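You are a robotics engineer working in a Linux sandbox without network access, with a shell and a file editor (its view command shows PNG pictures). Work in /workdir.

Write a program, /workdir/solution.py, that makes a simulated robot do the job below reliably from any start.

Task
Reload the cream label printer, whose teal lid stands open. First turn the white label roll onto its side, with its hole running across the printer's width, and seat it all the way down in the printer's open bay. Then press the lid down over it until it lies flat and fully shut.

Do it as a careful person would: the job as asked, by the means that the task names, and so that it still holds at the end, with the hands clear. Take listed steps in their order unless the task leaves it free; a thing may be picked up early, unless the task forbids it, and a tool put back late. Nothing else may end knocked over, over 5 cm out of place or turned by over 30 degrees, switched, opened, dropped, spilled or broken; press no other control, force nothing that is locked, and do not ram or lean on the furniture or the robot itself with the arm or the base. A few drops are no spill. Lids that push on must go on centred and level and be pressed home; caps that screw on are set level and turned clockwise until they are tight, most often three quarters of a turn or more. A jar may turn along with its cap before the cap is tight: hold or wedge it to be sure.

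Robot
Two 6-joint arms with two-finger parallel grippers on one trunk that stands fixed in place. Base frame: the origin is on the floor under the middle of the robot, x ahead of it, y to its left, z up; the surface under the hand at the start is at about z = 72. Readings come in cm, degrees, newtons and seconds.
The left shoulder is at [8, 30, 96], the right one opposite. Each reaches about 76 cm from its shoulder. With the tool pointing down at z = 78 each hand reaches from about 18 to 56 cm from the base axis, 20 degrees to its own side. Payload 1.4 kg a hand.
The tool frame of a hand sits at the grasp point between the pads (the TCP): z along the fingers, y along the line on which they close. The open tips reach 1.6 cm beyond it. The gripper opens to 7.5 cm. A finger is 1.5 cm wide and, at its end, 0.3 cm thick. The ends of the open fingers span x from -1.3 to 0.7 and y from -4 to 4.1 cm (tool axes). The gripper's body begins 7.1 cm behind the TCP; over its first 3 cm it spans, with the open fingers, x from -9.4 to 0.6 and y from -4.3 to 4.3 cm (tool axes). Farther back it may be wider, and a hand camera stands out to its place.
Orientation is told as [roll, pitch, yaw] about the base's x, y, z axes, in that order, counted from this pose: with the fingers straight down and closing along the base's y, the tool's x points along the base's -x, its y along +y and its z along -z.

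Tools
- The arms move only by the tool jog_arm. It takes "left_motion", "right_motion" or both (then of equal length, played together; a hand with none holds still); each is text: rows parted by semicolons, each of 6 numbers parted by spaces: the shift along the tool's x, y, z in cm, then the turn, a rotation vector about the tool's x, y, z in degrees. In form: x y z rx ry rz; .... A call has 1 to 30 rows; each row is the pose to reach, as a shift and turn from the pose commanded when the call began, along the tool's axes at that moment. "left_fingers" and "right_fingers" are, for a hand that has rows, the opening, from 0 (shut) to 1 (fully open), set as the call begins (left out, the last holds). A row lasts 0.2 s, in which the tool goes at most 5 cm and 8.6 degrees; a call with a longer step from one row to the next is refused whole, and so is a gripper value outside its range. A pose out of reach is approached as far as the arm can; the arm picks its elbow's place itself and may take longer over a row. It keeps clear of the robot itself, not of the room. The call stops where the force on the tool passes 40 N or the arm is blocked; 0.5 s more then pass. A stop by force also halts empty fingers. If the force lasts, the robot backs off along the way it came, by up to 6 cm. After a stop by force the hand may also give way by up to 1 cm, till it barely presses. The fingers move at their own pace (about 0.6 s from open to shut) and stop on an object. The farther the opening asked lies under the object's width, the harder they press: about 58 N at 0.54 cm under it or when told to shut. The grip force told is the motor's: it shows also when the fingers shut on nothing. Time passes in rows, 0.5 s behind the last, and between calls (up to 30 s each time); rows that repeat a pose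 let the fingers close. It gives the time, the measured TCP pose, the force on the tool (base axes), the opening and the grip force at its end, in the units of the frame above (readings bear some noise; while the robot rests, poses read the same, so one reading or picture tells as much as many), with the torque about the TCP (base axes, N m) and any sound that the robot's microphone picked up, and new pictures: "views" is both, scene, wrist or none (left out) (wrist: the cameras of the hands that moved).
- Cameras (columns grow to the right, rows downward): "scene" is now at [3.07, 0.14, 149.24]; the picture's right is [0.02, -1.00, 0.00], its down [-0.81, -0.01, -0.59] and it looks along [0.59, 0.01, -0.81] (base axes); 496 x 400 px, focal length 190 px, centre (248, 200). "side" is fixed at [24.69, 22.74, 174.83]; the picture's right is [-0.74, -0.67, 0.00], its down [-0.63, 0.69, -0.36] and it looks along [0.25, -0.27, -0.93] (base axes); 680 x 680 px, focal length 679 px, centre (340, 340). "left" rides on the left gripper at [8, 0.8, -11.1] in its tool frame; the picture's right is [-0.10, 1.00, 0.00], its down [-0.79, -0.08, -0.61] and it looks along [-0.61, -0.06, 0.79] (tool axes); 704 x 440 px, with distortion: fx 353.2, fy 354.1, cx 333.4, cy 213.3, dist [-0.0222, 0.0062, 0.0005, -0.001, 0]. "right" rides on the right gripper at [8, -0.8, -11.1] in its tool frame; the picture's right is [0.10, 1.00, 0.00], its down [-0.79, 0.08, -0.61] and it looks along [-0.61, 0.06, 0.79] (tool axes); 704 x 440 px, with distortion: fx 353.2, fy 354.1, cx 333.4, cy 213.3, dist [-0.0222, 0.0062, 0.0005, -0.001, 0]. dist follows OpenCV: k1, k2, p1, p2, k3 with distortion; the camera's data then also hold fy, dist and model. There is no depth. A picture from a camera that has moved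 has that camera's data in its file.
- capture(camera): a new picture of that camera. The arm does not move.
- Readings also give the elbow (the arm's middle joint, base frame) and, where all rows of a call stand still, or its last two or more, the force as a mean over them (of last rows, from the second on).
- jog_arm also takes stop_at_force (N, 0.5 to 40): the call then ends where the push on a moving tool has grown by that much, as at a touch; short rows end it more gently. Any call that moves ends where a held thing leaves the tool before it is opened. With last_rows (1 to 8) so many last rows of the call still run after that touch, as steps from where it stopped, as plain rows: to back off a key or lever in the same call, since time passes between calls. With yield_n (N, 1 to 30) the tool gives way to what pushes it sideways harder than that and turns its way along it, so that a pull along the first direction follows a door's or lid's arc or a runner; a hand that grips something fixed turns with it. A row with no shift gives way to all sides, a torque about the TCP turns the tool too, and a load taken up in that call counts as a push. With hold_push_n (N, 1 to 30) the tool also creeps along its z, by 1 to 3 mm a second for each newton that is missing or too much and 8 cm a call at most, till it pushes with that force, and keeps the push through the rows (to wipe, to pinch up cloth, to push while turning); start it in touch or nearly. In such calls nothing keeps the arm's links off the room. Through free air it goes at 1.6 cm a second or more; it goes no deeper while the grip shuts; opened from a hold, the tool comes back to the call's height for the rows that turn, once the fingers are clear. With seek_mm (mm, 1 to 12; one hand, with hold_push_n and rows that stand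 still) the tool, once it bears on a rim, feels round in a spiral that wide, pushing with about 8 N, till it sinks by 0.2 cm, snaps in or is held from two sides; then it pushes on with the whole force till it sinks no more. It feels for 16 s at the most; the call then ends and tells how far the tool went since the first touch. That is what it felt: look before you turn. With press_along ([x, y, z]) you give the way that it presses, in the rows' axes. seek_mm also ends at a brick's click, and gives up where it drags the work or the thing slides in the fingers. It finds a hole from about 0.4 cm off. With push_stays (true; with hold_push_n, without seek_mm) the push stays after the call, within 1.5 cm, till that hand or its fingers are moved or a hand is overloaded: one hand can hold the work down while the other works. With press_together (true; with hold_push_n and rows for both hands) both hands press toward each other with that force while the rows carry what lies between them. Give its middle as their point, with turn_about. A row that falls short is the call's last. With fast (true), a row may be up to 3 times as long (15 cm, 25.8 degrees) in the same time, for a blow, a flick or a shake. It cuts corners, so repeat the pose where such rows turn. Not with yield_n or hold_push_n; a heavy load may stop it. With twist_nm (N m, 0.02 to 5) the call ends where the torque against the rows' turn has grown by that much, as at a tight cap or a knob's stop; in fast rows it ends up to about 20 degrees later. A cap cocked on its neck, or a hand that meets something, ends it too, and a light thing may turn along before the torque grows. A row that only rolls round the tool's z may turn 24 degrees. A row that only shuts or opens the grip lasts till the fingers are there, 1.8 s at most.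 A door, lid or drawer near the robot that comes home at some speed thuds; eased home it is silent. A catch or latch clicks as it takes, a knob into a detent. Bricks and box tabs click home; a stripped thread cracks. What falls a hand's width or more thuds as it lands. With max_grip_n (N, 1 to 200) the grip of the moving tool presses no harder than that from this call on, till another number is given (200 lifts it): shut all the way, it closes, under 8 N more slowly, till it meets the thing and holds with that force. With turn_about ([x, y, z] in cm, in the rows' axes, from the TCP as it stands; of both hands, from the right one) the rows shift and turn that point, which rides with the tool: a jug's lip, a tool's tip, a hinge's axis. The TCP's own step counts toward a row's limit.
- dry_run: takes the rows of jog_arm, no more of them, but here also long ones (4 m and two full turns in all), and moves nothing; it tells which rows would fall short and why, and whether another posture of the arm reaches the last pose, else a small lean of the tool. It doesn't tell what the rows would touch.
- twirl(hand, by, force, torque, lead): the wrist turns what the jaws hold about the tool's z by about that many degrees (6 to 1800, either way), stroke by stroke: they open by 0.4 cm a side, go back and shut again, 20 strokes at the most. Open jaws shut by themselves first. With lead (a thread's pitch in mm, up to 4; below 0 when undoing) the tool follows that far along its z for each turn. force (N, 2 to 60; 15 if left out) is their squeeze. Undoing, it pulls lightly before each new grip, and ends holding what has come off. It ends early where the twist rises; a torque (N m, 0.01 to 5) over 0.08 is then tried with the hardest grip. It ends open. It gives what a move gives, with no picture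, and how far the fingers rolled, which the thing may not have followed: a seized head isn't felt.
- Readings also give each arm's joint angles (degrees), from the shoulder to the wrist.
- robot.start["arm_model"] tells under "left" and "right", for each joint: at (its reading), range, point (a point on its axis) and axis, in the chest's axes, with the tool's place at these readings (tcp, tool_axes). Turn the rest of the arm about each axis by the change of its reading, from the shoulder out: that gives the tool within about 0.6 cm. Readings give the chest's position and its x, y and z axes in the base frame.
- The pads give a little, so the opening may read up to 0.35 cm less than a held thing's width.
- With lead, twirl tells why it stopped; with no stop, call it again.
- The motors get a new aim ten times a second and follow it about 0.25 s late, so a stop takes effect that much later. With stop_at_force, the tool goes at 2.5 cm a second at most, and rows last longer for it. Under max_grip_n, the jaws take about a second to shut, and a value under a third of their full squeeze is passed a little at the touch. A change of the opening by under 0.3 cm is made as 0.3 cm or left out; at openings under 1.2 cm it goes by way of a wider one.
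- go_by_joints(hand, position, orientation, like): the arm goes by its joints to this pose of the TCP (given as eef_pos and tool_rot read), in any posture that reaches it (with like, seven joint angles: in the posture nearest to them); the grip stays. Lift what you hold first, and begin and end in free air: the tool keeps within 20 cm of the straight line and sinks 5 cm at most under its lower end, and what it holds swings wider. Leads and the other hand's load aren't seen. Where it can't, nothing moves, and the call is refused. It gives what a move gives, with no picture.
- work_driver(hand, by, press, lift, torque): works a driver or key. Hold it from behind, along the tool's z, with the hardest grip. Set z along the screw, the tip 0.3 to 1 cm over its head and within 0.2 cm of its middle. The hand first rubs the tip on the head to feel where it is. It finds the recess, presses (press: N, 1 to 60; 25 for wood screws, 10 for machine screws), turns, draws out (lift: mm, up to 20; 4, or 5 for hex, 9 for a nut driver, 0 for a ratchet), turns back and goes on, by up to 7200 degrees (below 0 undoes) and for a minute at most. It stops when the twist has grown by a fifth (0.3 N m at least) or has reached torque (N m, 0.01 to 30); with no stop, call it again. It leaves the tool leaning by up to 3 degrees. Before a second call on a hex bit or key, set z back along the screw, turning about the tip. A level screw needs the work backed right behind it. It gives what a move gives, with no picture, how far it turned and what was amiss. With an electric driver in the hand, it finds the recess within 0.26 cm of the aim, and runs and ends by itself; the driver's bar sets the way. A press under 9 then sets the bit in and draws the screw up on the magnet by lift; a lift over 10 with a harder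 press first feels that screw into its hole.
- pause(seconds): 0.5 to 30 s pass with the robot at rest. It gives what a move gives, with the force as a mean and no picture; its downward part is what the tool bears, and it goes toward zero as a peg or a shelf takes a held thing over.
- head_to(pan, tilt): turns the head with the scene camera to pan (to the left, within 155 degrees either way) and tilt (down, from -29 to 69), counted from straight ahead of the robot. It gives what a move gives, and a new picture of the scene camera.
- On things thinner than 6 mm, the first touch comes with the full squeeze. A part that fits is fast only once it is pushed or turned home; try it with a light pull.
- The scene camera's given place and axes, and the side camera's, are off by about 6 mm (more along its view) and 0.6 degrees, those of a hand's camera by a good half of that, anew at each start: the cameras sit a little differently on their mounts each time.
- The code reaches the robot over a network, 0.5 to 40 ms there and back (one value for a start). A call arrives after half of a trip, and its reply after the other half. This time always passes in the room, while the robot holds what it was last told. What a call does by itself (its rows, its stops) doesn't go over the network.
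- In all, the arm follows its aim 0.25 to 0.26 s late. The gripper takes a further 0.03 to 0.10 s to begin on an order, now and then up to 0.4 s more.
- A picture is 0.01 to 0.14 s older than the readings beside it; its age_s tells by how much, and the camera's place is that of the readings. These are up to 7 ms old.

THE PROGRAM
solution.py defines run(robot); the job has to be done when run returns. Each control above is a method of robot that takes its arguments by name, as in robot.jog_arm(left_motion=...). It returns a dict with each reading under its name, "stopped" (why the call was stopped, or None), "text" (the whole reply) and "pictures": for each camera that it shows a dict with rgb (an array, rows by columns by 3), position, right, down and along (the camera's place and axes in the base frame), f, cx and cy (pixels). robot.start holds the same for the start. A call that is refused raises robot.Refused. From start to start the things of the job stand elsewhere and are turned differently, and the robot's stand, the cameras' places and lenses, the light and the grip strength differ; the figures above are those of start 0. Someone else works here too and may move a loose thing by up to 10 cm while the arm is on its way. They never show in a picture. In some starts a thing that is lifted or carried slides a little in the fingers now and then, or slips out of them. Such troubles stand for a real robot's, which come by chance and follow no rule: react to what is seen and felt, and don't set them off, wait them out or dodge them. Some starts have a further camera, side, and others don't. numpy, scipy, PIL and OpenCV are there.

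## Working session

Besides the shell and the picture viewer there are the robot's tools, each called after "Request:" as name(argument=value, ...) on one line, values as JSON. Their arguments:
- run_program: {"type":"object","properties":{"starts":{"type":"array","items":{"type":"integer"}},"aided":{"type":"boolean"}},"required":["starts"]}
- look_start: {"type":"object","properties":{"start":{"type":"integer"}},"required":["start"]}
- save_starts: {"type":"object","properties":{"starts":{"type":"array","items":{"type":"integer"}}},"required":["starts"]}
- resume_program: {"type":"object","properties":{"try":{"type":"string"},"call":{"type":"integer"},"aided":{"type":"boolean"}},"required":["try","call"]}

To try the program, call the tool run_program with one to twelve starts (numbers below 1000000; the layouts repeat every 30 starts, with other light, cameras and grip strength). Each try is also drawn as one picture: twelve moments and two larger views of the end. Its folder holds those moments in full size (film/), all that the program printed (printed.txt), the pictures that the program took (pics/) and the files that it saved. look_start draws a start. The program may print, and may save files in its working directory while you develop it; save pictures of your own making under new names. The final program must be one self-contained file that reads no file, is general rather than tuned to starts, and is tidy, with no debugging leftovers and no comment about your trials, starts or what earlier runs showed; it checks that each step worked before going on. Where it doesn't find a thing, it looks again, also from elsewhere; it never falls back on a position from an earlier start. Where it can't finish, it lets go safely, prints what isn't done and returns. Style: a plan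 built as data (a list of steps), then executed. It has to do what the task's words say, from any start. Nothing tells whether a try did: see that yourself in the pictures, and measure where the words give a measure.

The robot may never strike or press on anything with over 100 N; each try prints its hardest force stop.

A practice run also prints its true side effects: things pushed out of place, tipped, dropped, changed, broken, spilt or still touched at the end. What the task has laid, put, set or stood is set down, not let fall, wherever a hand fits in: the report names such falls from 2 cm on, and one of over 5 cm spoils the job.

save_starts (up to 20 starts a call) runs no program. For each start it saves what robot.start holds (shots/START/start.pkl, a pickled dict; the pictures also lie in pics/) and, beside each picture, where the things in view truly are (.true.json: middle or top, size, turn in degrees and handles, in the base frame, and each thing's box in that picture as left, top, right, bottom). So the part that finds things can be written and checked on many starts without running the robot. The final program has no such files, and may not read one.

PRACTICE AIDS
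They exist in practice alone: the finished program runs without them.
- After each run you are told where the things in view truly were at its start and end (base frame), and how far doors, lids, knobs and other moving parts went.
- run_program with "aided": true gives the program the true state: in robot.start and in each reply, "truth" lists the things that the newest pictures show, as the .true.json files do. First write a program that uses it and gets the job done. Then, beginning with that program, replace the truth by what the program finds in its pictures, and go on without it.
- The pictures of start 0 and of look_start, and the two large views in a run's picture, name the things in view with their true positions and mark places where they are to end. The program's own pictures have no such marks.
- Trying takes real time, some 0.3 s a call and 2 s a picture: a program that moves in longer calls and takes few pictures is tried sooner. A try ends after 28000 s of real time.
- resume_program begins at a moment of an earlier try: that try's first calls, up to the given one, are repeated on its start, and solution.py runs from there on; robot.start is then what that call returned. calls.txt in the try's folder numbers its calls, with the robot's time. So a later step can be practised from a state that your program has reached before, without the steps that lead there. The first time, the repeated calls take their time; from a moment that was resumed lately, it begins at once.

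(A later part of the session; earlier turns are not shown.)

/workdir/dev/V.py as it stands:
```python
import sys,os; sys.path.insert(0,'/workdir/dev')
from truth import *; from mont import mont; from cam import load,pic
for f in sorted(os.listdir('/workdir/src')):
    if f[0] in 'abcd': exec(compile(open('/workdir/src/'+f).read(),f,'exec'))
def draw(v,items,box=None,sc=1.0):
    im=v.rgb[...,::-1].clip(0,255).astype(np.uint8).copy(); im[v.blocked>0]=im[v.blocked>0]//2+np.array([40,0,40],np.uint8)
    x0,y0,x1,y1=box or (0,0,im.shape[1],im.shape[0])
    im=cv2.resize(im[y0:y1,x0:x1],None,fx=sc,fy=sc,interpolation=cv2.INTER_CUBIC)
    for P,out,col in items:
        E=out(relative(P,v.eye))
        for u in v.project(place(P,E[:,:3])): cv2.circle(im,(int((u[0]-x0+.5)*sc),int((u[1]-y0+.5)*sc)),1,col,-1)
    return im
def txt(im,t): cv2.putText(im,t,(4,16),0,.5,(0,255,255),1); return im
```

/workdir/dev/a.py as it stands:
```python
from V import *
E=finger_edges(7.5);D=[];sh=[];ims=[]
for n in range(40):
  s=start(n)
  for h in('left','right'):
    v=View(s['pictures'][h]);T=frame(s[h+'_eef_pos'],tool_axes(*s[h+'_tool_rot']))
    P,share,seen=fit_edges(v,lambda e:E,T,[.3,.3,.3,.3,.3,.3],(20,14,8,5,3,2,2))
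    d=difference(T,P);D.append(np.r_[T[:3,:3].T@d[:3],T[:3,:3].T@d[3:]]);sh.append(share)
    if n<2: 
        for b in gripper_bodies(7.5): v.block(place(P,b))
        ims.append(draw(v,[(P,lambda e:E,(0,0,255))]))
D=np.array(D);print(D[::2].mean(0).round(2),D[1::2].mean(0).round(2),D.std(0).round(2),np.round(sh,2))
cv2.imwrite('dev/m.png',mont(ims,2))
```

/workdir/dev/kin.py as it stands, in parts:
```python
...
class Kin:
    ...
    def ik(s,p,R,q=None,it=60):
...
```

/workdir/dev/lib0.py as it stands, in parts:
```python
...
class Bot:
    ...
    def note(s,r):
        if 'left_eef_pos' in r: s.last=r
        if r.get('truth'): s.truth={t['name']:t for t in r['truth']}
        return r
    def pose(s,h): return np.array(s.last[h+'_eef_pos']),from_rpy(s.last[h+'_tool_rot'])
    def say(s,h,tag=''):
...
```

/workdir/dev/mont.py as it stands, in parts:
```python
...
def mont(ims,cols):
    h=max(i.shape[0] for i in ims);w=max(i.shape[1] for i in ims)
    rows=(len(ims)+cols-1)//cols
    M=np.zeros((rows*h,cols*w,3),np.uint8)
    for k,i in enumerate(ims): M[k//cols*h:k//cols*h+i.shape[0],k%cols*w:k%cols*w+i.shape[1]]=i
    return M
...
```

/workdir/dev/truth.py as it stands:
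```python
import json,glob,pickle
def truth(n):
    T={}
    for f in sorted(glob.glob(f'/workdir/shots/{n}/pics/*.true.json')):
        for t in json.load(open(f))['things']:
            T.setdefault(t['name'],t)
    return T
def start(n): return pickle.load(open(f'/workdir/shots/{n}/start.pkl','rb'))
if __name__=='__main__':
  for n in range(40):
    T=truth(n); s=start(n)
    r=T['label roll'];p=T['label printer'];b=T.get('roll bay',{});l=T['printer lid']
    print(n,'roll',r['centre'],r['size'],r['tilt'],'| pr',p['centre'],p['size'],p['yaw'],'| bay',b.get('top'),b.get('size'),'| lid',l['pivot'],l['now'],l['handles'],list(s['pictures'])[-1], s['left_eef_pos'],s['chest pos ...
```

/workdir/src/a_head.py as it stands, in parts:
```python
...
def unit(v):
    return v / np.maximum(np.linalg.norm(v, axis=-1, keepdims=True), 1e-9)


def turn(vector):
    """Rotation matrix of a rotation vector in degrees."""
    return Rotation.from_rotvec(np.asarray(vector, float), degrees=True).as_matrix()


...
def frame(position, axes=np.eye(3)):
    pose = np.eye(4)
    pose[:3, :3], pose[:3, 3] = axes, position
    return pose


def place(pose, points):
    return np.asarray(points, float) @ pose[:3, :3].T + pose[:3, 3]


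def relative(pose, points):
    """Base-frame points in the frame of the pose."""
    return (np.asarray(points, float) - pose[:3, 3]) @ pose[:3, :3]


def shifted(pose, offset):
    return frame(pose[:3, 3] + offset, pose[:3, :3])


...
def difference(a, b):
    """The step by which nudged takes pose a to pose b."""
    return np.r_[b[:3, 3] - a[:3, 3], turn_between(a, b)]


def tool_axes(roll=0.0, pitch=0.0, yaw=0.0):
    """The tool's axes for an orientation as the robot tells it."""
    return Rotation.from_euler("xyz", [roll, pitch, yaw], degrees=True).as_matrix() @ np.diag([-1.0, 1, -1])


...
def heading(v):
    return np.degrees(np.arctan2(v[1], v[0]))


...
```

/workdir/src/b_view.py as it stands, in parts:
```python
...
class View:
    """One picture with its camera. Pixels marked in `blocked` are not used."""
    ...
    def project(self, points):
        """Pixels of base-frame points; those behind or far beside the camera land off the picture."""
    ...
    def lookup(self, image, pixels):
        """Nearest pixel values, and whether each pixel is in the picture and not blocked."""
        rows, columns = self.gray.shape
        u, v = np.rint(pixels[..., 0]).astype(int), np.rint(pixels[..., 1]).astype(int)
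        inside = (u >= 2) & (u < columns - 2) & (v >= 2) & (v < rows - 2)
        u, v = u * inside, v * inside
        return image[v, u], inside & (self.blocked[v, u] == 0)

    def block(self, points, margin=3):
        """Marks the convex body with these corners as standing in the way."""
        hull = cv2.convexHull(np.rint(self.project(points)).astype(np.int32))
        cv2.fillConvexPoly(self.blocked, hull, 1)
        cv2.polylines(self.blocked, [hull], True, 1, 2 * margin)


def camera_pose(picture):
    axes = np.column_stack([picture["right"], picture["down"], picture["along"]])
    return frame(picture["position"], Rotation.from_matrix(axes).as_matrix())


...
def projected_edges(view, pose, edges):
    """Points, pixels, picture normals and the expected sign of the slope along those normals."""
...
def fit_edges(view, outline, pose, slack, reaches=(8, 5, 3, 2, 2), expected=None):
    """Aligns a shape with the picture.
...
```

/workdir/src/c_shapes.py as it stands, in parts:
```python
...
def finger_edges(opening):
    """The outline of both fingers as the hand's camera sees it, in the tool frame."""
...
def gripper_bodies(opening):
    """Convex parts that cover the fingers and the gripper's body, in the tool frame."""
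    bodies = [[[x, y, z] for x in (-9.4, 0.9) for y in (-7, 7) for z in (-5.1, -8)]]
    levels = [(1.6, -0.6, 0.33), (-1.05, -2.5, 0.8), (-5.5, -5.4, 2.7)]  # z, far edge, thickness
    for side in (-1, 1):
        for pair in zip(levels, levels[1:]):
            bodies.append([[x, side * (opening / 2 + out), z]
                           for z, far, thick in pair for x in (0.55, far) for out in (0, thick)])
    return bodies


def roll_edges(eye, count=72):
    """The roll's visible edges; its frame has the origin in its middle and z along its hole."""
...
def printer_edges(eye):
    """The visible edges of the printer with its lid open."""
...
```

View /workdir/dev/m.png

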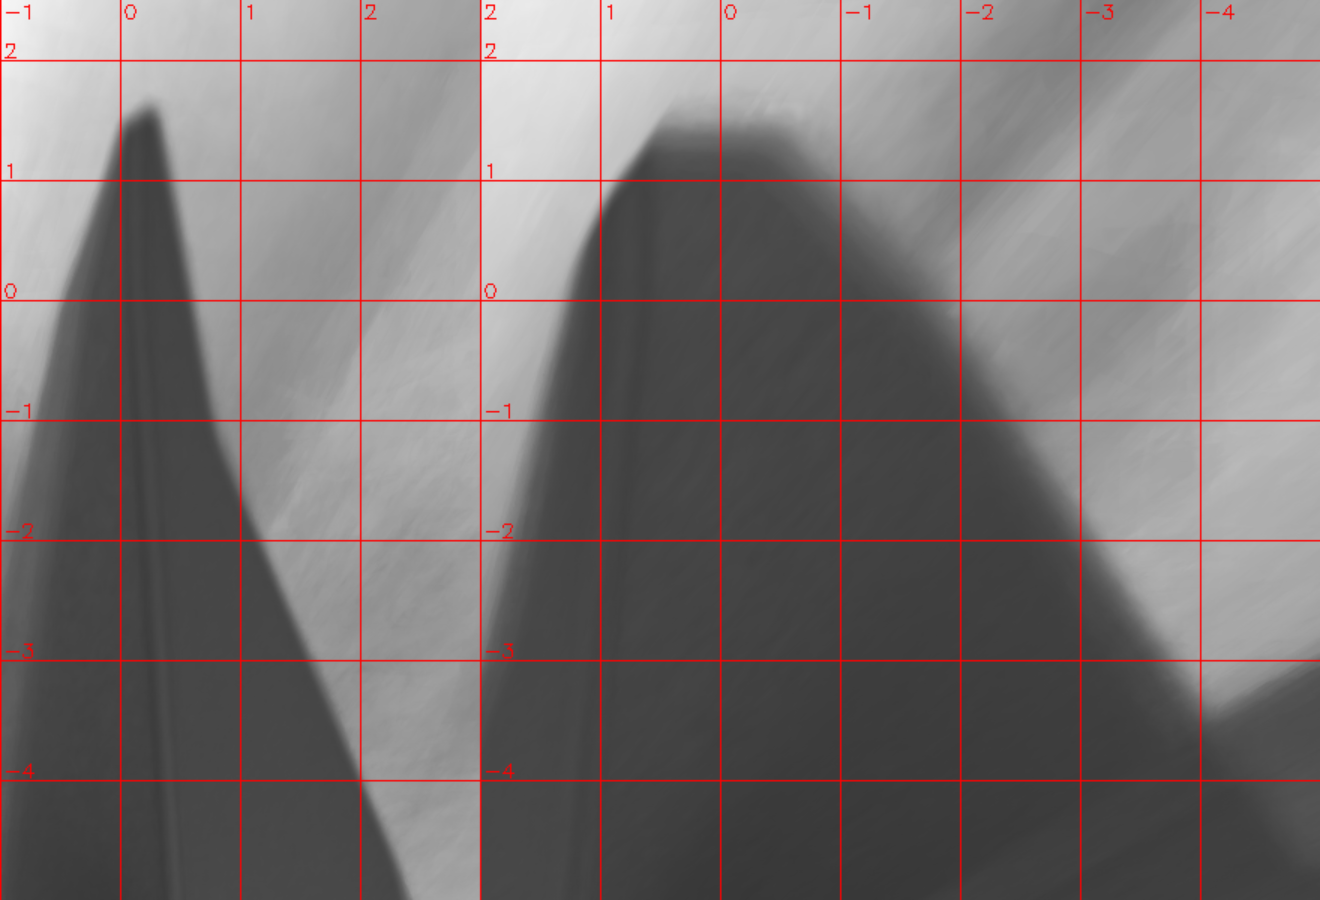

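```bash
cd /workdir; python3 dev/a.py
```

```text
[ 0.02 -0.01 -0.    0.   -0.02 -0.05] [-0.01 -0.03  0.04  0.06  0.03 -0.02] [0.3  0.24 0.32 0.17 0.11 0.11] [0.96 0.96 0.87 0.92 0.87 0.94 0.96 0.93 0.85 0.9  0.87 0.94 0.93 0.87
 0.81 0.95 0.79 0.93 0.82 0.92 0.86 0.9  0.81 0.87 0.94 0.92 0.88 0.94
 0.88 0.9  0.91 0.89 0.9  0.97 0.91 0.97 0.97 0.93 0.98 0.94 0.84 0.92
 0.97 0.94 0.95 0.9  0.97 0.92 0.85 0.97 0.8  0.94 0.88 0.94 0.96 0.92
 0.87 0.94 0.99 0.87 0.9  0.94 0.95 0.94 0.87 0.83 0.92 0.94 0.85 0.92
 0.93 0.88 0.93 0.95 0.89 0.94 0.79 0.87 0.83 0.9 ]
```

View /workdir/dev/m.png

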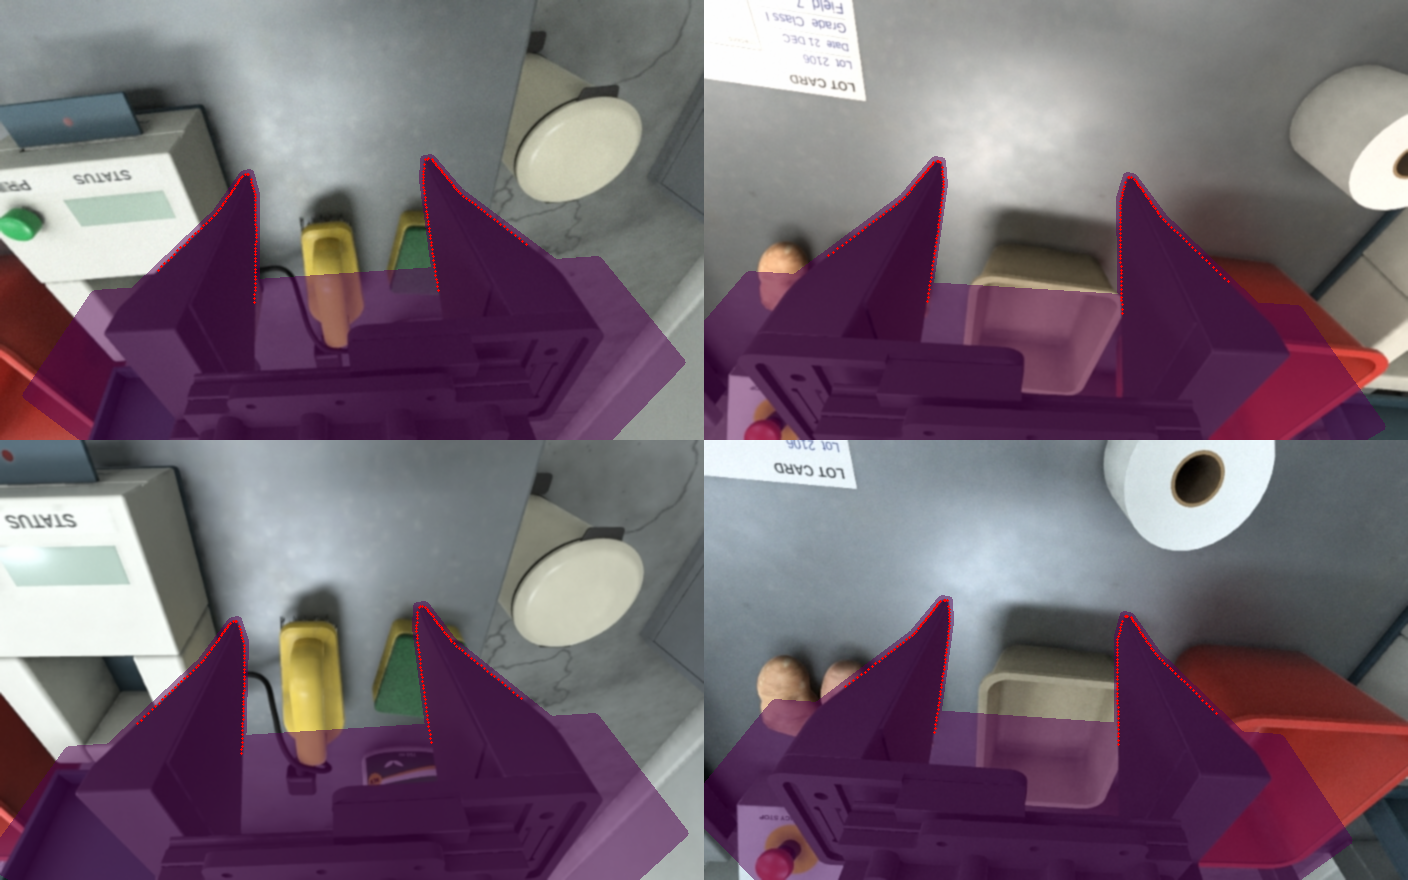

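```bash
cd /workdir; python3 - <<'E'
s=open('src/c_shapes.py').read()
s=s.replace("for x in (-9.4, 0.9) for y in (-7, 7) for z in (-5.1, -8)","for x in (-9.4, 0.7) for y in (-6.5, 6.5) for z in (-6.1, -8)").replace("(-5.5, -5.4, 2.7)","(-6.2, -5.9, 3.0)")
open('src/c_shapes.py','w').write(s)
E
cat > src/d_find.py <<'E'

# ---------------------------------------------------------------- finding things

def slope_field(view, distance):
    """Brightness slopes, squashed to below 1 and blurred to a third of a cm at that distance."""
    sigma = max(0.33 * view.focal[0] / distance, 0.8)
    smooth = cv2.GaussianBlur(np.log(view.gray + 30), (0, 0), sigma)
    slopes = np.dstack(np.gradient(smooth)[::-1]) * sigma
    return slopes / (np.linalg.norm(slopes, axis=2, keepdims=True) + 0.025)


def edge_match(view, slopes, pose, edges, offsets):
    """How well the edges lie on those of the picture, for each shift of the pose (0 to 1)."""
    points, _, normals, signs = projected_edges(view, pose, edges)
    found, usable = view.lookup(slopes, view.project(points + offsets[:, None]))
    across = (found * normals).sum(axis=2)
    along = np.abs(found[..., 0] * normals[:, 1] - found[..., 1] * normals[:, 0])
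    match = np.clip(np.where(signs == 0, np.abs(across), across * signs) - along, 0, 1)
    return np.where(usable, match, 0.2).mean(axis=1)


def grid(half_x, half_y, step):
    xs, ys = (np.arange(-(half // step), half // step + 1) * step for half in (half_x, half_y))
    return np.array([[x, y, 0.0] for x in xs for y in ys])


def on_plane(view, pixel, z):
    ray = view.pose[:3, :3] @ np.r_[(np.asarray(pixel) - view.centre) / view.focal, 1]
    return view.eye + ray * (z - view.eye[2]) / min(ray[2], -0.05)


def find_printer(view):
    """Tries each green spot as the print button. Returns the printer's pose or None."""
    red, green, blue = np.moveaxis(view.rgb, 2, 0)
    spots = (green - np.maximum(red, blue) > 0.15 * green + 4) & (view.blocked == 0)
    _, _, stats, middles = cv2.connectedComponentsWithStats(spots.astype(np.uint8))
    best, best_match, slopes = None, 0.38, None
    for area, middle in zip(stats[1:, cv2.CC_STAT_AREA], middles[1:]):
        button = on_plane(view, middle, TABLE_Z + BUTTON[2])
        distance = np.linalg.norm(button - view.eye)
        size = np.sqrt(area) * distance / view.focal[0]
        if not (0.8 < size < 3.5 and 15 < button[0] < 70 and abs(button[1]) < 50):
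            continue
        slopes = slope_field(view, distance) if slopes is None else slopes
        for yaw in range(-60, 61, 3):
            axes = turn(yaw * Z)
            pose, offsets = frame(button - axes @ BUTTON, axes), grid(0.8, 0.8, 0.4)
            match = edge_match(view, slopes, pose, printer_edges(relative(pose, view.eye))[::2], offsets)
            if match.max() > best_match:
                best, best_match = shifted(pose, offsets[match.argmax()]), match.max()
    return best


def resting_roll(x, y, yaw=None):
    """The pose of a roll on the table: upright, or lying with its hole in that direction."""
    if yaw is None:
        return frame([x, y, TABLE_Z + ROLL_LENGTH / 2])
    return frame([x, y, TABLE_Z + ROLL_RADIUS], turn(yaw * Z) @ turn(90 * Y))


def is_upright(roll):
    return abs(roll[2, 2]) > 0.7


def roll_surface(roll, eye):
    """Points of the roll's paper that face both the light above and the eye."""
    around = np.linspace(0, 2 * np.pi, 18, endpoint=False)
    if is_upright(roll):
        top = np.sign(roll[2, 2]) * ROLL_LENGTH / 2
        return place(roll, np.vstack([arc(r, top, around[::2])[:, :3] for r in (2.3, 3.2)]))
    points = place(roll, np.vstack([arc(ROLL_RADIUS, z, around)[:, :3] for z in (-2.5, 0, 2.5)]))
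    normals = unit(np.cross(np.cross(roll[:3, 2], points - roll[:3, 3]), roll[:3, 2]))
    return points[(normals[:, 2] > 0.45) & ((normals * unit(eye - points)).sum(axis=1) > 0.4)]


def paleness(view):
    """How much each pixel looks like white paper (0 to 1)."""
    tint = view.rgb / (view.gray[..., None] + 10)
    free = view.blocked == 0
    colour = np.linalg.norm(tint - np.median(tint[free], axis=0), axis=2)
    light = view.gray / min(np.percentile(view.gray[free], 99), 235)
    return np.clip((light - 0.4) / 0.25, 0, 1) * np.clip((0.32 - colour) / 0.1, 0, 1)


def paper_match(view, pale, roll, offsets):
    """How pale the roll's surface is in the picture, for each shift of its pose."""
    found, usable = view.lookup(pale, view.project(roll_surface(roll, view.eye) + offsets[:, None]))
    return (found * usable).sum(axis=1) / np.maximum(usable.sum(axis=1), 0.6 * usable.shape[1] + 1)


def search_roll(view, middle, half_size, yaws=(None, *range(0, 180, 12))):
    """Places on the table round `middle` that look like the roll, as (match, pose), best first."""
    distance = np.linalg.norm(np.r_[middle[:2], TABLE_Z + ROLL_RADIUS] - view.eye)
    slopes, pale = slope_field(view, distance), paleness(view)
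    offsets, found = grid(3.1, 3.1, 0.5), []
    for tile in grid(half_size[0] + 3, half_size[1] + 3, 6.5):
        for yaw in yaws:
            roll = resting_roll(middle[0] + tile[0], middle[1] + tile[1], yaw)
            paper = paper_match(view, pale, roll, offsets)
            likely = paper > 0.7
            if likely.any():
                edges = roll_edges(relative(roll, view.eye), 36)
                match = edge_match(view, slopes, roll, edges, offsets[likely]) * paper[likely]
                found.append((match.max(), shifted(roll, offsets[likely][match.argmax()])))
    distinct = []
    for match, roll in sorted(found, key=lambda item: -item[0])[:60]:
        if all(np.linalg.norm(roll[:3, 3] - other[:3, 3]) > 3 for _, other in distinct):
            distinct.append((match, roll))
    return distinct

E
cat > dev/a.py <<'E'
from V import *
import time
for cam in('scene',):
 for n in range(40):
  s=start(n);T=truth(n);v=View(s['pictures'][cam]);t=time.time()
  P=find_printer(v);t1=time.time()
  if P is None: print(n,'no printer');continue
  P,sh,seen=fit_edges(v,printer_edges,P,[2,2,.4,.5,.5,5],(3,2,2))
  e=P[:3,3]-np.r_[T['label printer']['centre'][:2],72]
  v.block(place(P,[[x,y,z] for x in(-10,13) for y in(-7.5,7.5) for z in(0,8.5)]),1)
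  F=search_roll(v,P[:3,3]+[-8,-20,0],(22,32))
  print(n,'pr',e.round(1),round(heading(P[:3,0]),1),round(sh,2),'| roll',(F[0][1][:3,3]-T['label roll']['centre']).round(1),[(round(float(m),2),'U' if is_upright(r) else 'L',*(r[:2,3]-P[:2,3]).round().tolist()) for m,r in F[:3]],round(t1-t,1),round(time.time()-t1,1))
E
python3 dev/a.py
```

```text
0 pr [ 0.2 -0.1 -0.2] -0.3 0.99 | roll [0.1 0.1 0. ] [(0.46, 'U', -12.0, -18.0), (0.37, 'L', -2.0, -48.0), (0.33, 'L', 12.0, -34.0)] 0.1 1.7
1 pr [0.1 1.  0.1] -0.2 1.0 | roll [-0.2  0.9  0. ] [(0.64, 'U', -12.0, -34.0), (0.36, 'L', 10.0, -35.0), (0.29, 'L', -8.0, -36.0)] 0.2 1.7
2 pr [-0.6 -0.4  0.6] -0.3 0.99 | roll [-0.1 -0.7  0. ] [(0.55, 'U', -7.0, -24.0), (0.33, 'L', 12.0, -36.0), (0.32, 'L', -10.0, -16.0)] 0.1 1.6
3 pr [-0.6  0.2 -0.1] -0.4 0.99 | roll [-0.5 -0.   0. ] [(0.62, 'U', -8.0, -21.0), (0.31, 'L', -12.0, -12.0), (0.31, 'L', 11.0, -34.0)] 0.3 1.6
4 pr [ 0.3 -0.1  0.3] -0.1 0.98 | roll [ 0.2 -0.3  0. ] [(0.47, 'U', -21.0, -12.0), (0.37, 'L', 12.0, -35.0), (0.3, 'L', -22.0, -4.0)] 0.1 1.9
5 pr [0.3 0.7 0.2] -0.2 0.98 | roll [0.2 0.7 0. ] [(0.5, 'U', -16.0, -24.0), (0.37, 'L', 13.0, -35.0), (0.32, 'L', -24.0, -0.0)] 0.2 1.8
6 pr [ 0.5 -0.6  0.4] -0.2 1.0 | roll [ 0.7 -0.9  0. ] [(0.42, 'U', -16.0, -20.0), (0.37, 'L', 12.0, -35.0), (0.33, 'L', -2.0, -49.0)] 0.3 1.4
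7 pr [ 0.2 -0.1  0.3] -0.4 1.0 | roll [ 0.2 -0.3  0. ] [(0.7, 'U', -8.0, -32.0), (0.3, 'L', -28.0, -56.0), (0.29, 'L', 12.0, -35.0)] 0.1 1.2
8 pr [ 0.3  0.1 -0.2] 0.3 0.99 | roll [0.7 0.1 0. ] [(0.46, 'U', -16.0, -22.0), (0.36, 'L', 12.0, -34.0), (0.27, 'L', -22.0, -15.0)] 0.2 1.5
9 pr [-1.1 -0.7 -0.4] -0.6 0.99 | roll [-1.  -0.7  0. ] [(0.68, 'U', -16.0, -32.0), (0.36, 'L', 10.0, -35.0), (0.28, 'L', -11.0, -26.0)] 0.2 1.5
10 pr [ 0.6  0.8 -0.2] 0.7 1.0 | roll [0.9 0.7 0. ] [(0.65, 'U', -6.0, -34.0), (0.33, 'L', -4.0, -26.0), (0.27, 'L', -24.0, -2.0)] 0.3 1.4
11 pr [-0.   0.5 -0.1] -0.4 1.0 | roll [0.1 0.4 0. ] [(0.47, 'U', -11.0, -25.0), (0.37, 'L', 10.0, -35.0), (0.3, 'L', -18.0, -24.0)] 0.1 1.8
12 pr [ 0.9 -0.2  0.3] -0.2 1.0 | roll [ 0.8 -0.5  0. ] [(0.47, 'U', -12.0, -20.0), (0.4, 'L', 12.0, -36.0), (0.3, 'L', -16.0, -19.0)] 0.2 1.8
13 pr [-0.8 -0.9 -0.3] 0.1 1.0 | roll [-0.8 -0.8  0. ] [(0.56, 'U', -12.0, -22.0), (0.36, 'L', 11.0, -35.0), (0.29, 'L', -10.0, -14.0)] 0.2 1.8
14 pr [0.6 0.8 0.7] 0.0 0.99 | roll [1.  0.4 0. ] [(0.62, 'U', -16.0, -34.0), (0.39, 'L', 12.0, -35.0), (0.31, 'L', 4.0, -48.0)] 0.2 1.8
15 pr [ 0.4 -0.7 -0.3] -0.1 0.98 | roll [ 0.3 -0.8  0. ] [(0.4, 'U', -18.0, -17.0), (0.38, 'L', 12.0, -35.0), (0.31, 'L', -2.0, -47.0)] 0.3 1.7
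16 pr [0.7 0.1 0.2] -0.2 1.0 | roll [0.6 0.1 0. ] [(0.67, 'U', -9.0, -30.0), (0.31, 'L', -30.0, -52.0), (0.3, 'L', -10.0, -20.0)] 0.2 1.4
17 pr [ 0.6  0.4 -0.4] -0.2 0.98 | roll [0.2 0.4 0. ] [(0.54, 'U', -8.0, -18.0), (0.29, 'L', 12.0, -34.0), (0.29, 'L', -28.0, -52.0)] 0.2 1.7
18 pr [ 0.4 -0.7  0.6] -0.5 1.0 | roll [ 0.2 -0.6  0. ] [(0.58, 'U', -14.0, -14.0), (0.31, 'L', -29.0, -53.0), (0.26, 'L', -10.0, -14.0)] 0.1 1.4
19 pr [-0.6  0.4 -0.5] -0.7 0.99 | roll [ 30.4 -14.8   0.4] [(0.39, 'L', 10.0, -36.0), (0.38, 'U', -21.0, -20.0), (0.35, 'L', -3.0, -52.0)] 0.2 1.6
20 pr [-0.3 -0.1  0.1] -0.3 0.98 | roll [-0.5 -0.3  0. ] [(0.48, 'U', -10.0, -16.0), (0.38, 'L', 11.0, -36.0), (0.28, 'L', 2.0, -49.0)] 0.2 1.6
21 pr [ 1.  -0.  -0.7] -0.6 0.98 | roll [0.6 0.5 0. ] [(0.4, 'U', -16.0, -20.0), (0.29, 'L', -24.0, 1.0), (0.27, 'L', 10.0, -34.0)] 0.3 1.4
22 pr [-0.3  0.8 -0.5] -0.3 0.99 | roll [-0.4  0.7  0. ] [(0.44, 'U', -22.0, -16.0), (0.41, 'L', 10.0, -34.0), (0.28, 'L', -22.0, -8.0)] 0.1 1.6
23 pr [0.5 0.3 0.5] -0.1 0.99 | roll [0.5 0.1 0. ] [(0.52, 'U', -17.0, -28.0), (0.4, 'L', 12.0, -35.0), (0.32, 'L', -22.0, -20.0)] 0.1 1.6
24 pr [ 0.5  0.7 -0.4] -0.1 0.99 | roll [0.3 0.8 0. ] [(0.45, 'U', -22.0, -24.0), (0.35, 'L', 10.0, -34.0), (0.28, 'L', 2.0, -46.0)] 0.3 1.6
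25 pr [ 0.  -0.7  0.3] -0.4 0.99 | roll [ 31.  -12.6   0.4] [(0.42, 'L', 12.0, -35.0), (0.37, 'U', -20.0, -23.0), (0.32, 'L', 3.0, -48.0)] 0.1 2.1
26 pr [-0.4  0.2 -0.4] 0.1 1.0 | roll [0.  0.2 0. ] [(0.51, 'U', -18.0, -19.0), (0.37, 'L', 12.0, -34.0), (0.31, 'L', -18.0, -11.0)] 0.1 1.5
27 pr [ 0.8 -0.6  0.4] -0.9 0.99 | roll [ 0.2 -0.4  0. ] [(0.39, 'U', -18.0, -22.0), (0.36, 'L', 10.0, -36.0), (0.31, 'L', -22.0, -14.0)] 0.2 1.7
28 pr [ 0.  -0.1  0.6] -0.1 0.99 | roll [ 0.3 -0.6  0. ] [(0.56, 'U', -10.0, -28.0), (0.36, 'L', 12.0, -36.0), (0.32, 'L', -4.0, -30.0)] 0.2 1.7
29 pr [ 0.9 -0.8 -0.4] -0.5 0.99 | roll [ 0.6 -0.5  0. ] [(0.42, 'U', -14.0, -26.0), (0.39, 'L', 11.0, -36.0), (0.37, 'L', -2.0, -53.0)] 0.2 1.6
30 pr [-0.2  0.3  0.6] -0.1 1.0 | roll [ 0.2 -0.   0. ] [(0.5, 'U', -12.0, -18.0), (0.37, 'L', 12.0, -36.0), (0.33, 'L', -2.0, -48.0)] 0.3 1.5
31 pr [ 0.8 -0.5  0.1] -0.2 1.0 | roll [ 1.  -0.6  0. ] [(0.47, 'U', -11.0, -34.0), (0.39, 'L', 11.0, -35.0), (0.33, 'L', 3.0, -48.0)] 0.2 1.8
32 pr [ 0.2 -0.3  0.2] -0.4 0.95 | roll [ 0.2 -0.6  0. ] [(0.57, 'U', -8.0, -24.0), (0.39, 'L', 12.0, -36.0), (0.34, 'L', 3.0, -48.0)] 0.3 1.6
33 pr [-0.3 -1.7 -0.2] -0.2 0.99 | roll [-0.2 -1.9  0. ] [(0.55, 'U', -8.0, -21.0), (0.3, 'L', 12.0, -35.0), (0.3, 'L', -11.0, -12.0)] 0.2 1.6
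34 pr [-0.7  0.  -0.3] 0.2 1.0 | roll [-0.8 -0.2  0. ] [(0.57, 'U', -21.0, -12.0), (0.38, 'L', 12.0, -36.0), (0.31, 'L', 4.0, -48.0)] 0.1 1.6
35 pr [-0.3  1.5  0.4] 0.0 1.0 | roll [-0.4  1.   0. ] [(0.48, 'U', -16.0, -25.0), (0.28, 'L', -18.0, -16.0), (0.28, 'L', 12.0, -34.0)] 0.1 1.4
36 pr [-0.5 -0.4 -1. ] -0.4 0.99 | roll [-0.8 -0.2  0. ] [(0.44, 'U', -16.0, -20.0), (0.36, 'L', 11.0, -34.0), (0.29, 'L', -23.0, -26.0)] 0.2 1.2
37 pr [-0.8 -0.1 -0.5] -0.1 1.0 | roll [-0.8  0.2  0. ] [(0.66, 'U', -8.0, -31.0), (0.4, 'L', 10.0, -34.0), (0.31, 'L', -28.0, -56.0)] 0.1 1.4
38 pr [-0.8 -0.3 -0.4] -0.7 0.99 | roll [-0.9 -0.3  0. ] [(0.51, 'U', -16.0, -22.0), (0.33, 'L', 11.0, -34.0), (0.27, 'L', -12.0, -24.0)] 0.1 1.4
39 pr [-0.9  0.4 -0.8] -0.6 1.0 | roll [-1.3  0.9  0. ] [(0.65, 'U', -16.0, -32.0), (0.33, 'L', 10.0, -34.0), (0.28, 'L', 7.0, -36.0)] 0.2 1.5
```

```bash
cd /workdir; cat > dev/a.py <<'E'
from V import *
from kin import Kin
s=start(0);KR=Kin(s,'right');KL=Kin(s,'left')
def margin(K,q): return np.minimum(q-K.rng[:,0],K.rng[:,1]-q).min()
for x,y in[(27,-12),(27,-2),(31,-10),(31,0),(34,-10),(34,0),(39,-10),(39,0),(39,-5),(44,-5)]:
    out=[]
    for hd in (20,35,50,65,80,95,110):
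        d=turn(hd*Z)@X; c=np.array([x,y,76.])
        z=turn(2*np.cross(Z,d))@d; ty=np.cross(z,np.cross(Z,z)); ty=unit(ty)
        R=np.column_stack([np.cross(ty,z),ty,z])
        q,e=KR.ik(c-4.1*d+2.5*Z,R,[10,60,120,-60,40,60],150)
        out.append(f"{hd}:{'%3d'%margin(KR,q) if e<.1 else '  x'}[{q[3]:.0f},{q[4]:.0f},{q[5]:.0f}]")
    print((x,y),'left tangential',round(heading(np.array([x-6,y-30]))+90),' '.join(out))
E
python3 dev/a.py
```

```text
(27, -12) left tangential 27 20:  x[-9,44,-88] 35:  x[-5,106,-91] 50:  x[-88,9,68] 65:  x[-88,14,79] 80:  0[-74,3,41] 95:  5[82,10,-79] 110:  x[88,20,-84]
(27, -2) left tangential 33 20:  x[-88,162,91] 35:  x[-88,122,118] 50:  x[-26,100,-90] 65:  x[-88,47,88] 80:  x[-88,27,85] 95:  x[-88,11,78] 110:  1[70,3,-53]
(31, -10) left tangential 32 20:  x[-19,59,-89] 35:  x[-18,112,-93] 50:  x[-88,33,89] 65:  x[-88,23,84] 80:  x[-88,8,72] 95:  3[82,6,-70] 110:  x[88,17,-83]
(31, 0) left tangential 40 20:  x[-88,142,92] 35:  x[-88,178,103] 50:  x[-88,76,90] 65:  x[-88,49,88] 80:  x[-88,29,86] 95:  x[-88,12,80] 110:  0[63,3,-38]
(34, -10) left tangential 35 20:  x[-24,69,-89] 35:  x[-88,166,-118] 50:  x[-88,42,88] 65:  x[-88,23,85] 80:  x[-88,8,74] 95:  x[88,6,-70] 110:  x[88,17,-82]
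(34, 0) left tangential 43 20:  x[-88,134,92] 35:  x[-88,103,90] 50:  x[-88,71,89] 65:  x[-88,47,88] 80:  x[-88,27,86] 95:  x[-88,11,80] 110:  x[88,4,-55]
(39, -10) left tangential 40 20:  x[-87,154,118] 35:  x[-88,67,89] 50:  x[-88,43,88] 65:  x[-88,24,85] 80:  x[-88,8,76] 95:  x[88,6,-67] 110:  x[88,16,-73]
(39, 0) left tangential 48 20:  x[-88,122,91] 35:  x[-88,93,90] 50:  x[-88,66,89] 65:  x[-88,43,88] 80:  x[-88,25,86] 95:  7[-76,9,77] 110:  x[88,5,-52]
(39, -5) left tangential 43 20:  x[-88,114,91] 35:  x[-88,82,90] 50:  x[-88,55,88] 65:  x[-88,34,87] 80:  x[-88,17,83] 95:  0[-38,3,44] 110:  x[88,10,-63]
(44, -5) left tangential 47 20:  x[-88,105,91] 35:  x[-88,77,89] 50:  x[-88,53,88] 65:  x[-88,33,87] 80:  2[-86,16,83] 95:  0[-10,2,30] 110:  x[88,9,-52]
```

```bash
cd /workdir; cat > dev/a.py <<'E'
from V import *
import glob
def calib(s,h):
    v=View(s['pictures'][h]);T=frame(s[h+'_eef_pos'],tool_axes(*s[h+'_tool_rot']))
    P,share,seen=fit_edges(v,lambda e:finger_edges(7.5),T,[.3]*6,(20,14,8,5,3,2,2))
    return np.linalg.inv(T)@v.pose, np.linalg.inv(P)@v.pose
def hv(c,nom,mount,w):
    T=camera_pose(c)@np.linalg.inv(nom); v=View(c,T@mount)
    for b in gripper_bodies(w): v.block(place(T,b))
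    return v,T
ims=[]
def test(tag,c,s,h,w,Tt,what):
    nom,mount=calib(s,h); v,T=hv(c,nom,mount,w)
    if what=='p': G=frame(np.r_[Tt['label printer']['centre'][:2],72]);out=printer_edges
    else: G=frame(Tt['label roll']['centre']);out=roll_edges
    off=grid(3,3,.3); m=edge_match(v,slope_field(v,22),G,out(relative(G,v.eye)),off)
    P,sh,seen=fit_edges(v,out,shifted(G,off[m.argmax()]),[2,2,2,4,4,4],(14,10,6,4,3,2,2))
    Ttrue=G@np.linalg.inv(P)@T
    print(tag,h,what,'share',round(sh,2),seen,'tool true-read',difference(T,Ttrue).round(2))
    return txt(draw(v,[(P,out,(0,0,255))],sc=.8),tag)
for run,n,L in(('003',0,[('002_r',7.5,'r'),('002_r',7.5,'p'),('004_r',7.5,'r'),('004_r',7.5,'p'),('016_l',7.5,'p'),('018_l',7.5,'p')]),('007',3,[('002_l',0,'p'),('030_l',0,'p'),('050_l',0,'p'),('052_l',0,'p'),('052_l',0,'r'),('022_l',0,'p')])):
    s=start(n);Tt=truth(n)
    for nm,w,what in L:
        h='left' if nm[-1]=='l' else 'right'
        ims.append(test(run+nm,pic(run,nm),s,h,w,Tt,what))
cv2.imwrite('dev/m.png',mont(ims,3))
for n in (1,2,4,7,8,9,11,12,13,14,19,22,23,26,27,29,31,32):
    s=start(n);test(str(n),s['pictures']['left'],s,'left',7.5,truth(n),'p')
E
python3 dev/a.py
```

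```text
003002_r right r share 0.77 173 tool true-read [-0.07  0.07 -0.15 -1.29  0.25 -0.  ]
003002_r right p share 0.88 162 tool true-read [ 0.16  0.08 -0.51 -0.45  0.47  4.03]
003004_r right r share 0.87 170 tool true-read [ 0.16 -0.5  -0.15 -1.33  0.48  0.  ]
003004_r right p share 0.96 101 tool true-read [ 0.68 -0.01 -0.95 -0.55 -0.54  3.64]
003016_l left p share 0.72 271 tool true-read [ 0.51 -0.41  0.55  1.77  2.13  1.53]
003018_l left p share 0.7 200 tool true-read [ 0.04 -0.44  0.28  1.97  1.72  1.98]
007002_l left p share 0.8 347 tool true-read [-0.37 -0.88  0.53  1.45 -5.36 -2.11]
007030_l left p share 0.74 248 tool true-read [-0.37 -0.56  0.82  2.24 -5.2  -1.07]
007050_l left p share 0.75 268 tool true-read [-0.25 -0.51  0.59  1.79 -5.27 -1.4 ]
007052_l left p share 0.85 346 tool true-read [-0.3  -0.89  0.5   1.65 -5.18 -2.21]
007052_l left r share 0.88 181 tool true-read [-0.91 -0.88  0.37  1.23 -4.46  0.  ]
007022_l left p share 0.5 133 tool true-read [ 2.4  -2.52 -1.92  0.73 -2.93 -2.23]
1 left p share 0.69 224 tool true-read [ 0.02 -0.07  0.17  1.08 -0.97  4.25]
2 left p share 0.81 191 tool true-read [-0.17 -0.07 -0.18 -1.59 -2.18 -1.47]
4 left p share 0.82 195 tool true-read [-0.1  -0.06 -0.09 -3.09  0.1   1.52]
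7 left p share 0.7 223 tool true-read [ 0.51  0.35  0.98  1.31 -0.19 -1.85]
8 left p share 0.84 184 tool true-read [-0.18  0.06 -0.06 -0.22  1.11 -1.6 ]
9 left p share 0.84 176 tool true-read [-0.16  0.03 -0.15 -1.44  0.96 -0.8 ]
11 left p share 0.77 225 tool true-read [ 0.36  0.26  0.79  3.08  2.68 -3.55]
12 left p share 0.74 214 tool true-read [-0.18 -0.12 -0.26  1.18 -0.88  8.88]
13 left p share 0.85 179 tool true-read [-0.18  0.03 -0.19  0.58 -0.15 -4.25]
14 left p share 0.83 182 tool true-read [-0.13 -0.03 -0.05  0.91  0.48  1.62]
19 left p share 0.96 199 tool true-read [-0.08  0.02 -0.09 -2.99 -2.22 -2.17]
22 left p share 0.96 223 tool true-read [-0.14  0.05 -0.11 -2.13  2.89  0.02]
23 left p share 0.95 216 tool true-read [-0.13  0.05 -0.2   0.47 -0.1  -1.93]
26 left p share 0.73 193 tool true-read [ 0.4   0.1   0.87  2.02  2.36 -0.51]
27 left p share 0.89 240 tool true-read [-0.13  0.08 -0.11 -1.82 -2.49 -0.33]
29 left p share 0.9 168 tool true-read [ 0.25  0.21 -0.4  -2.83  1.99 -1.17]
31 left p share 0.75 217 tool true-read [-0.22 -0.09 -0.14  0.2  -1.51  4.65]
32 left p share 0.89 192 tool true-read [-0.16 -0.1  -0.18 -1.68 -1.96 -1.22]
```

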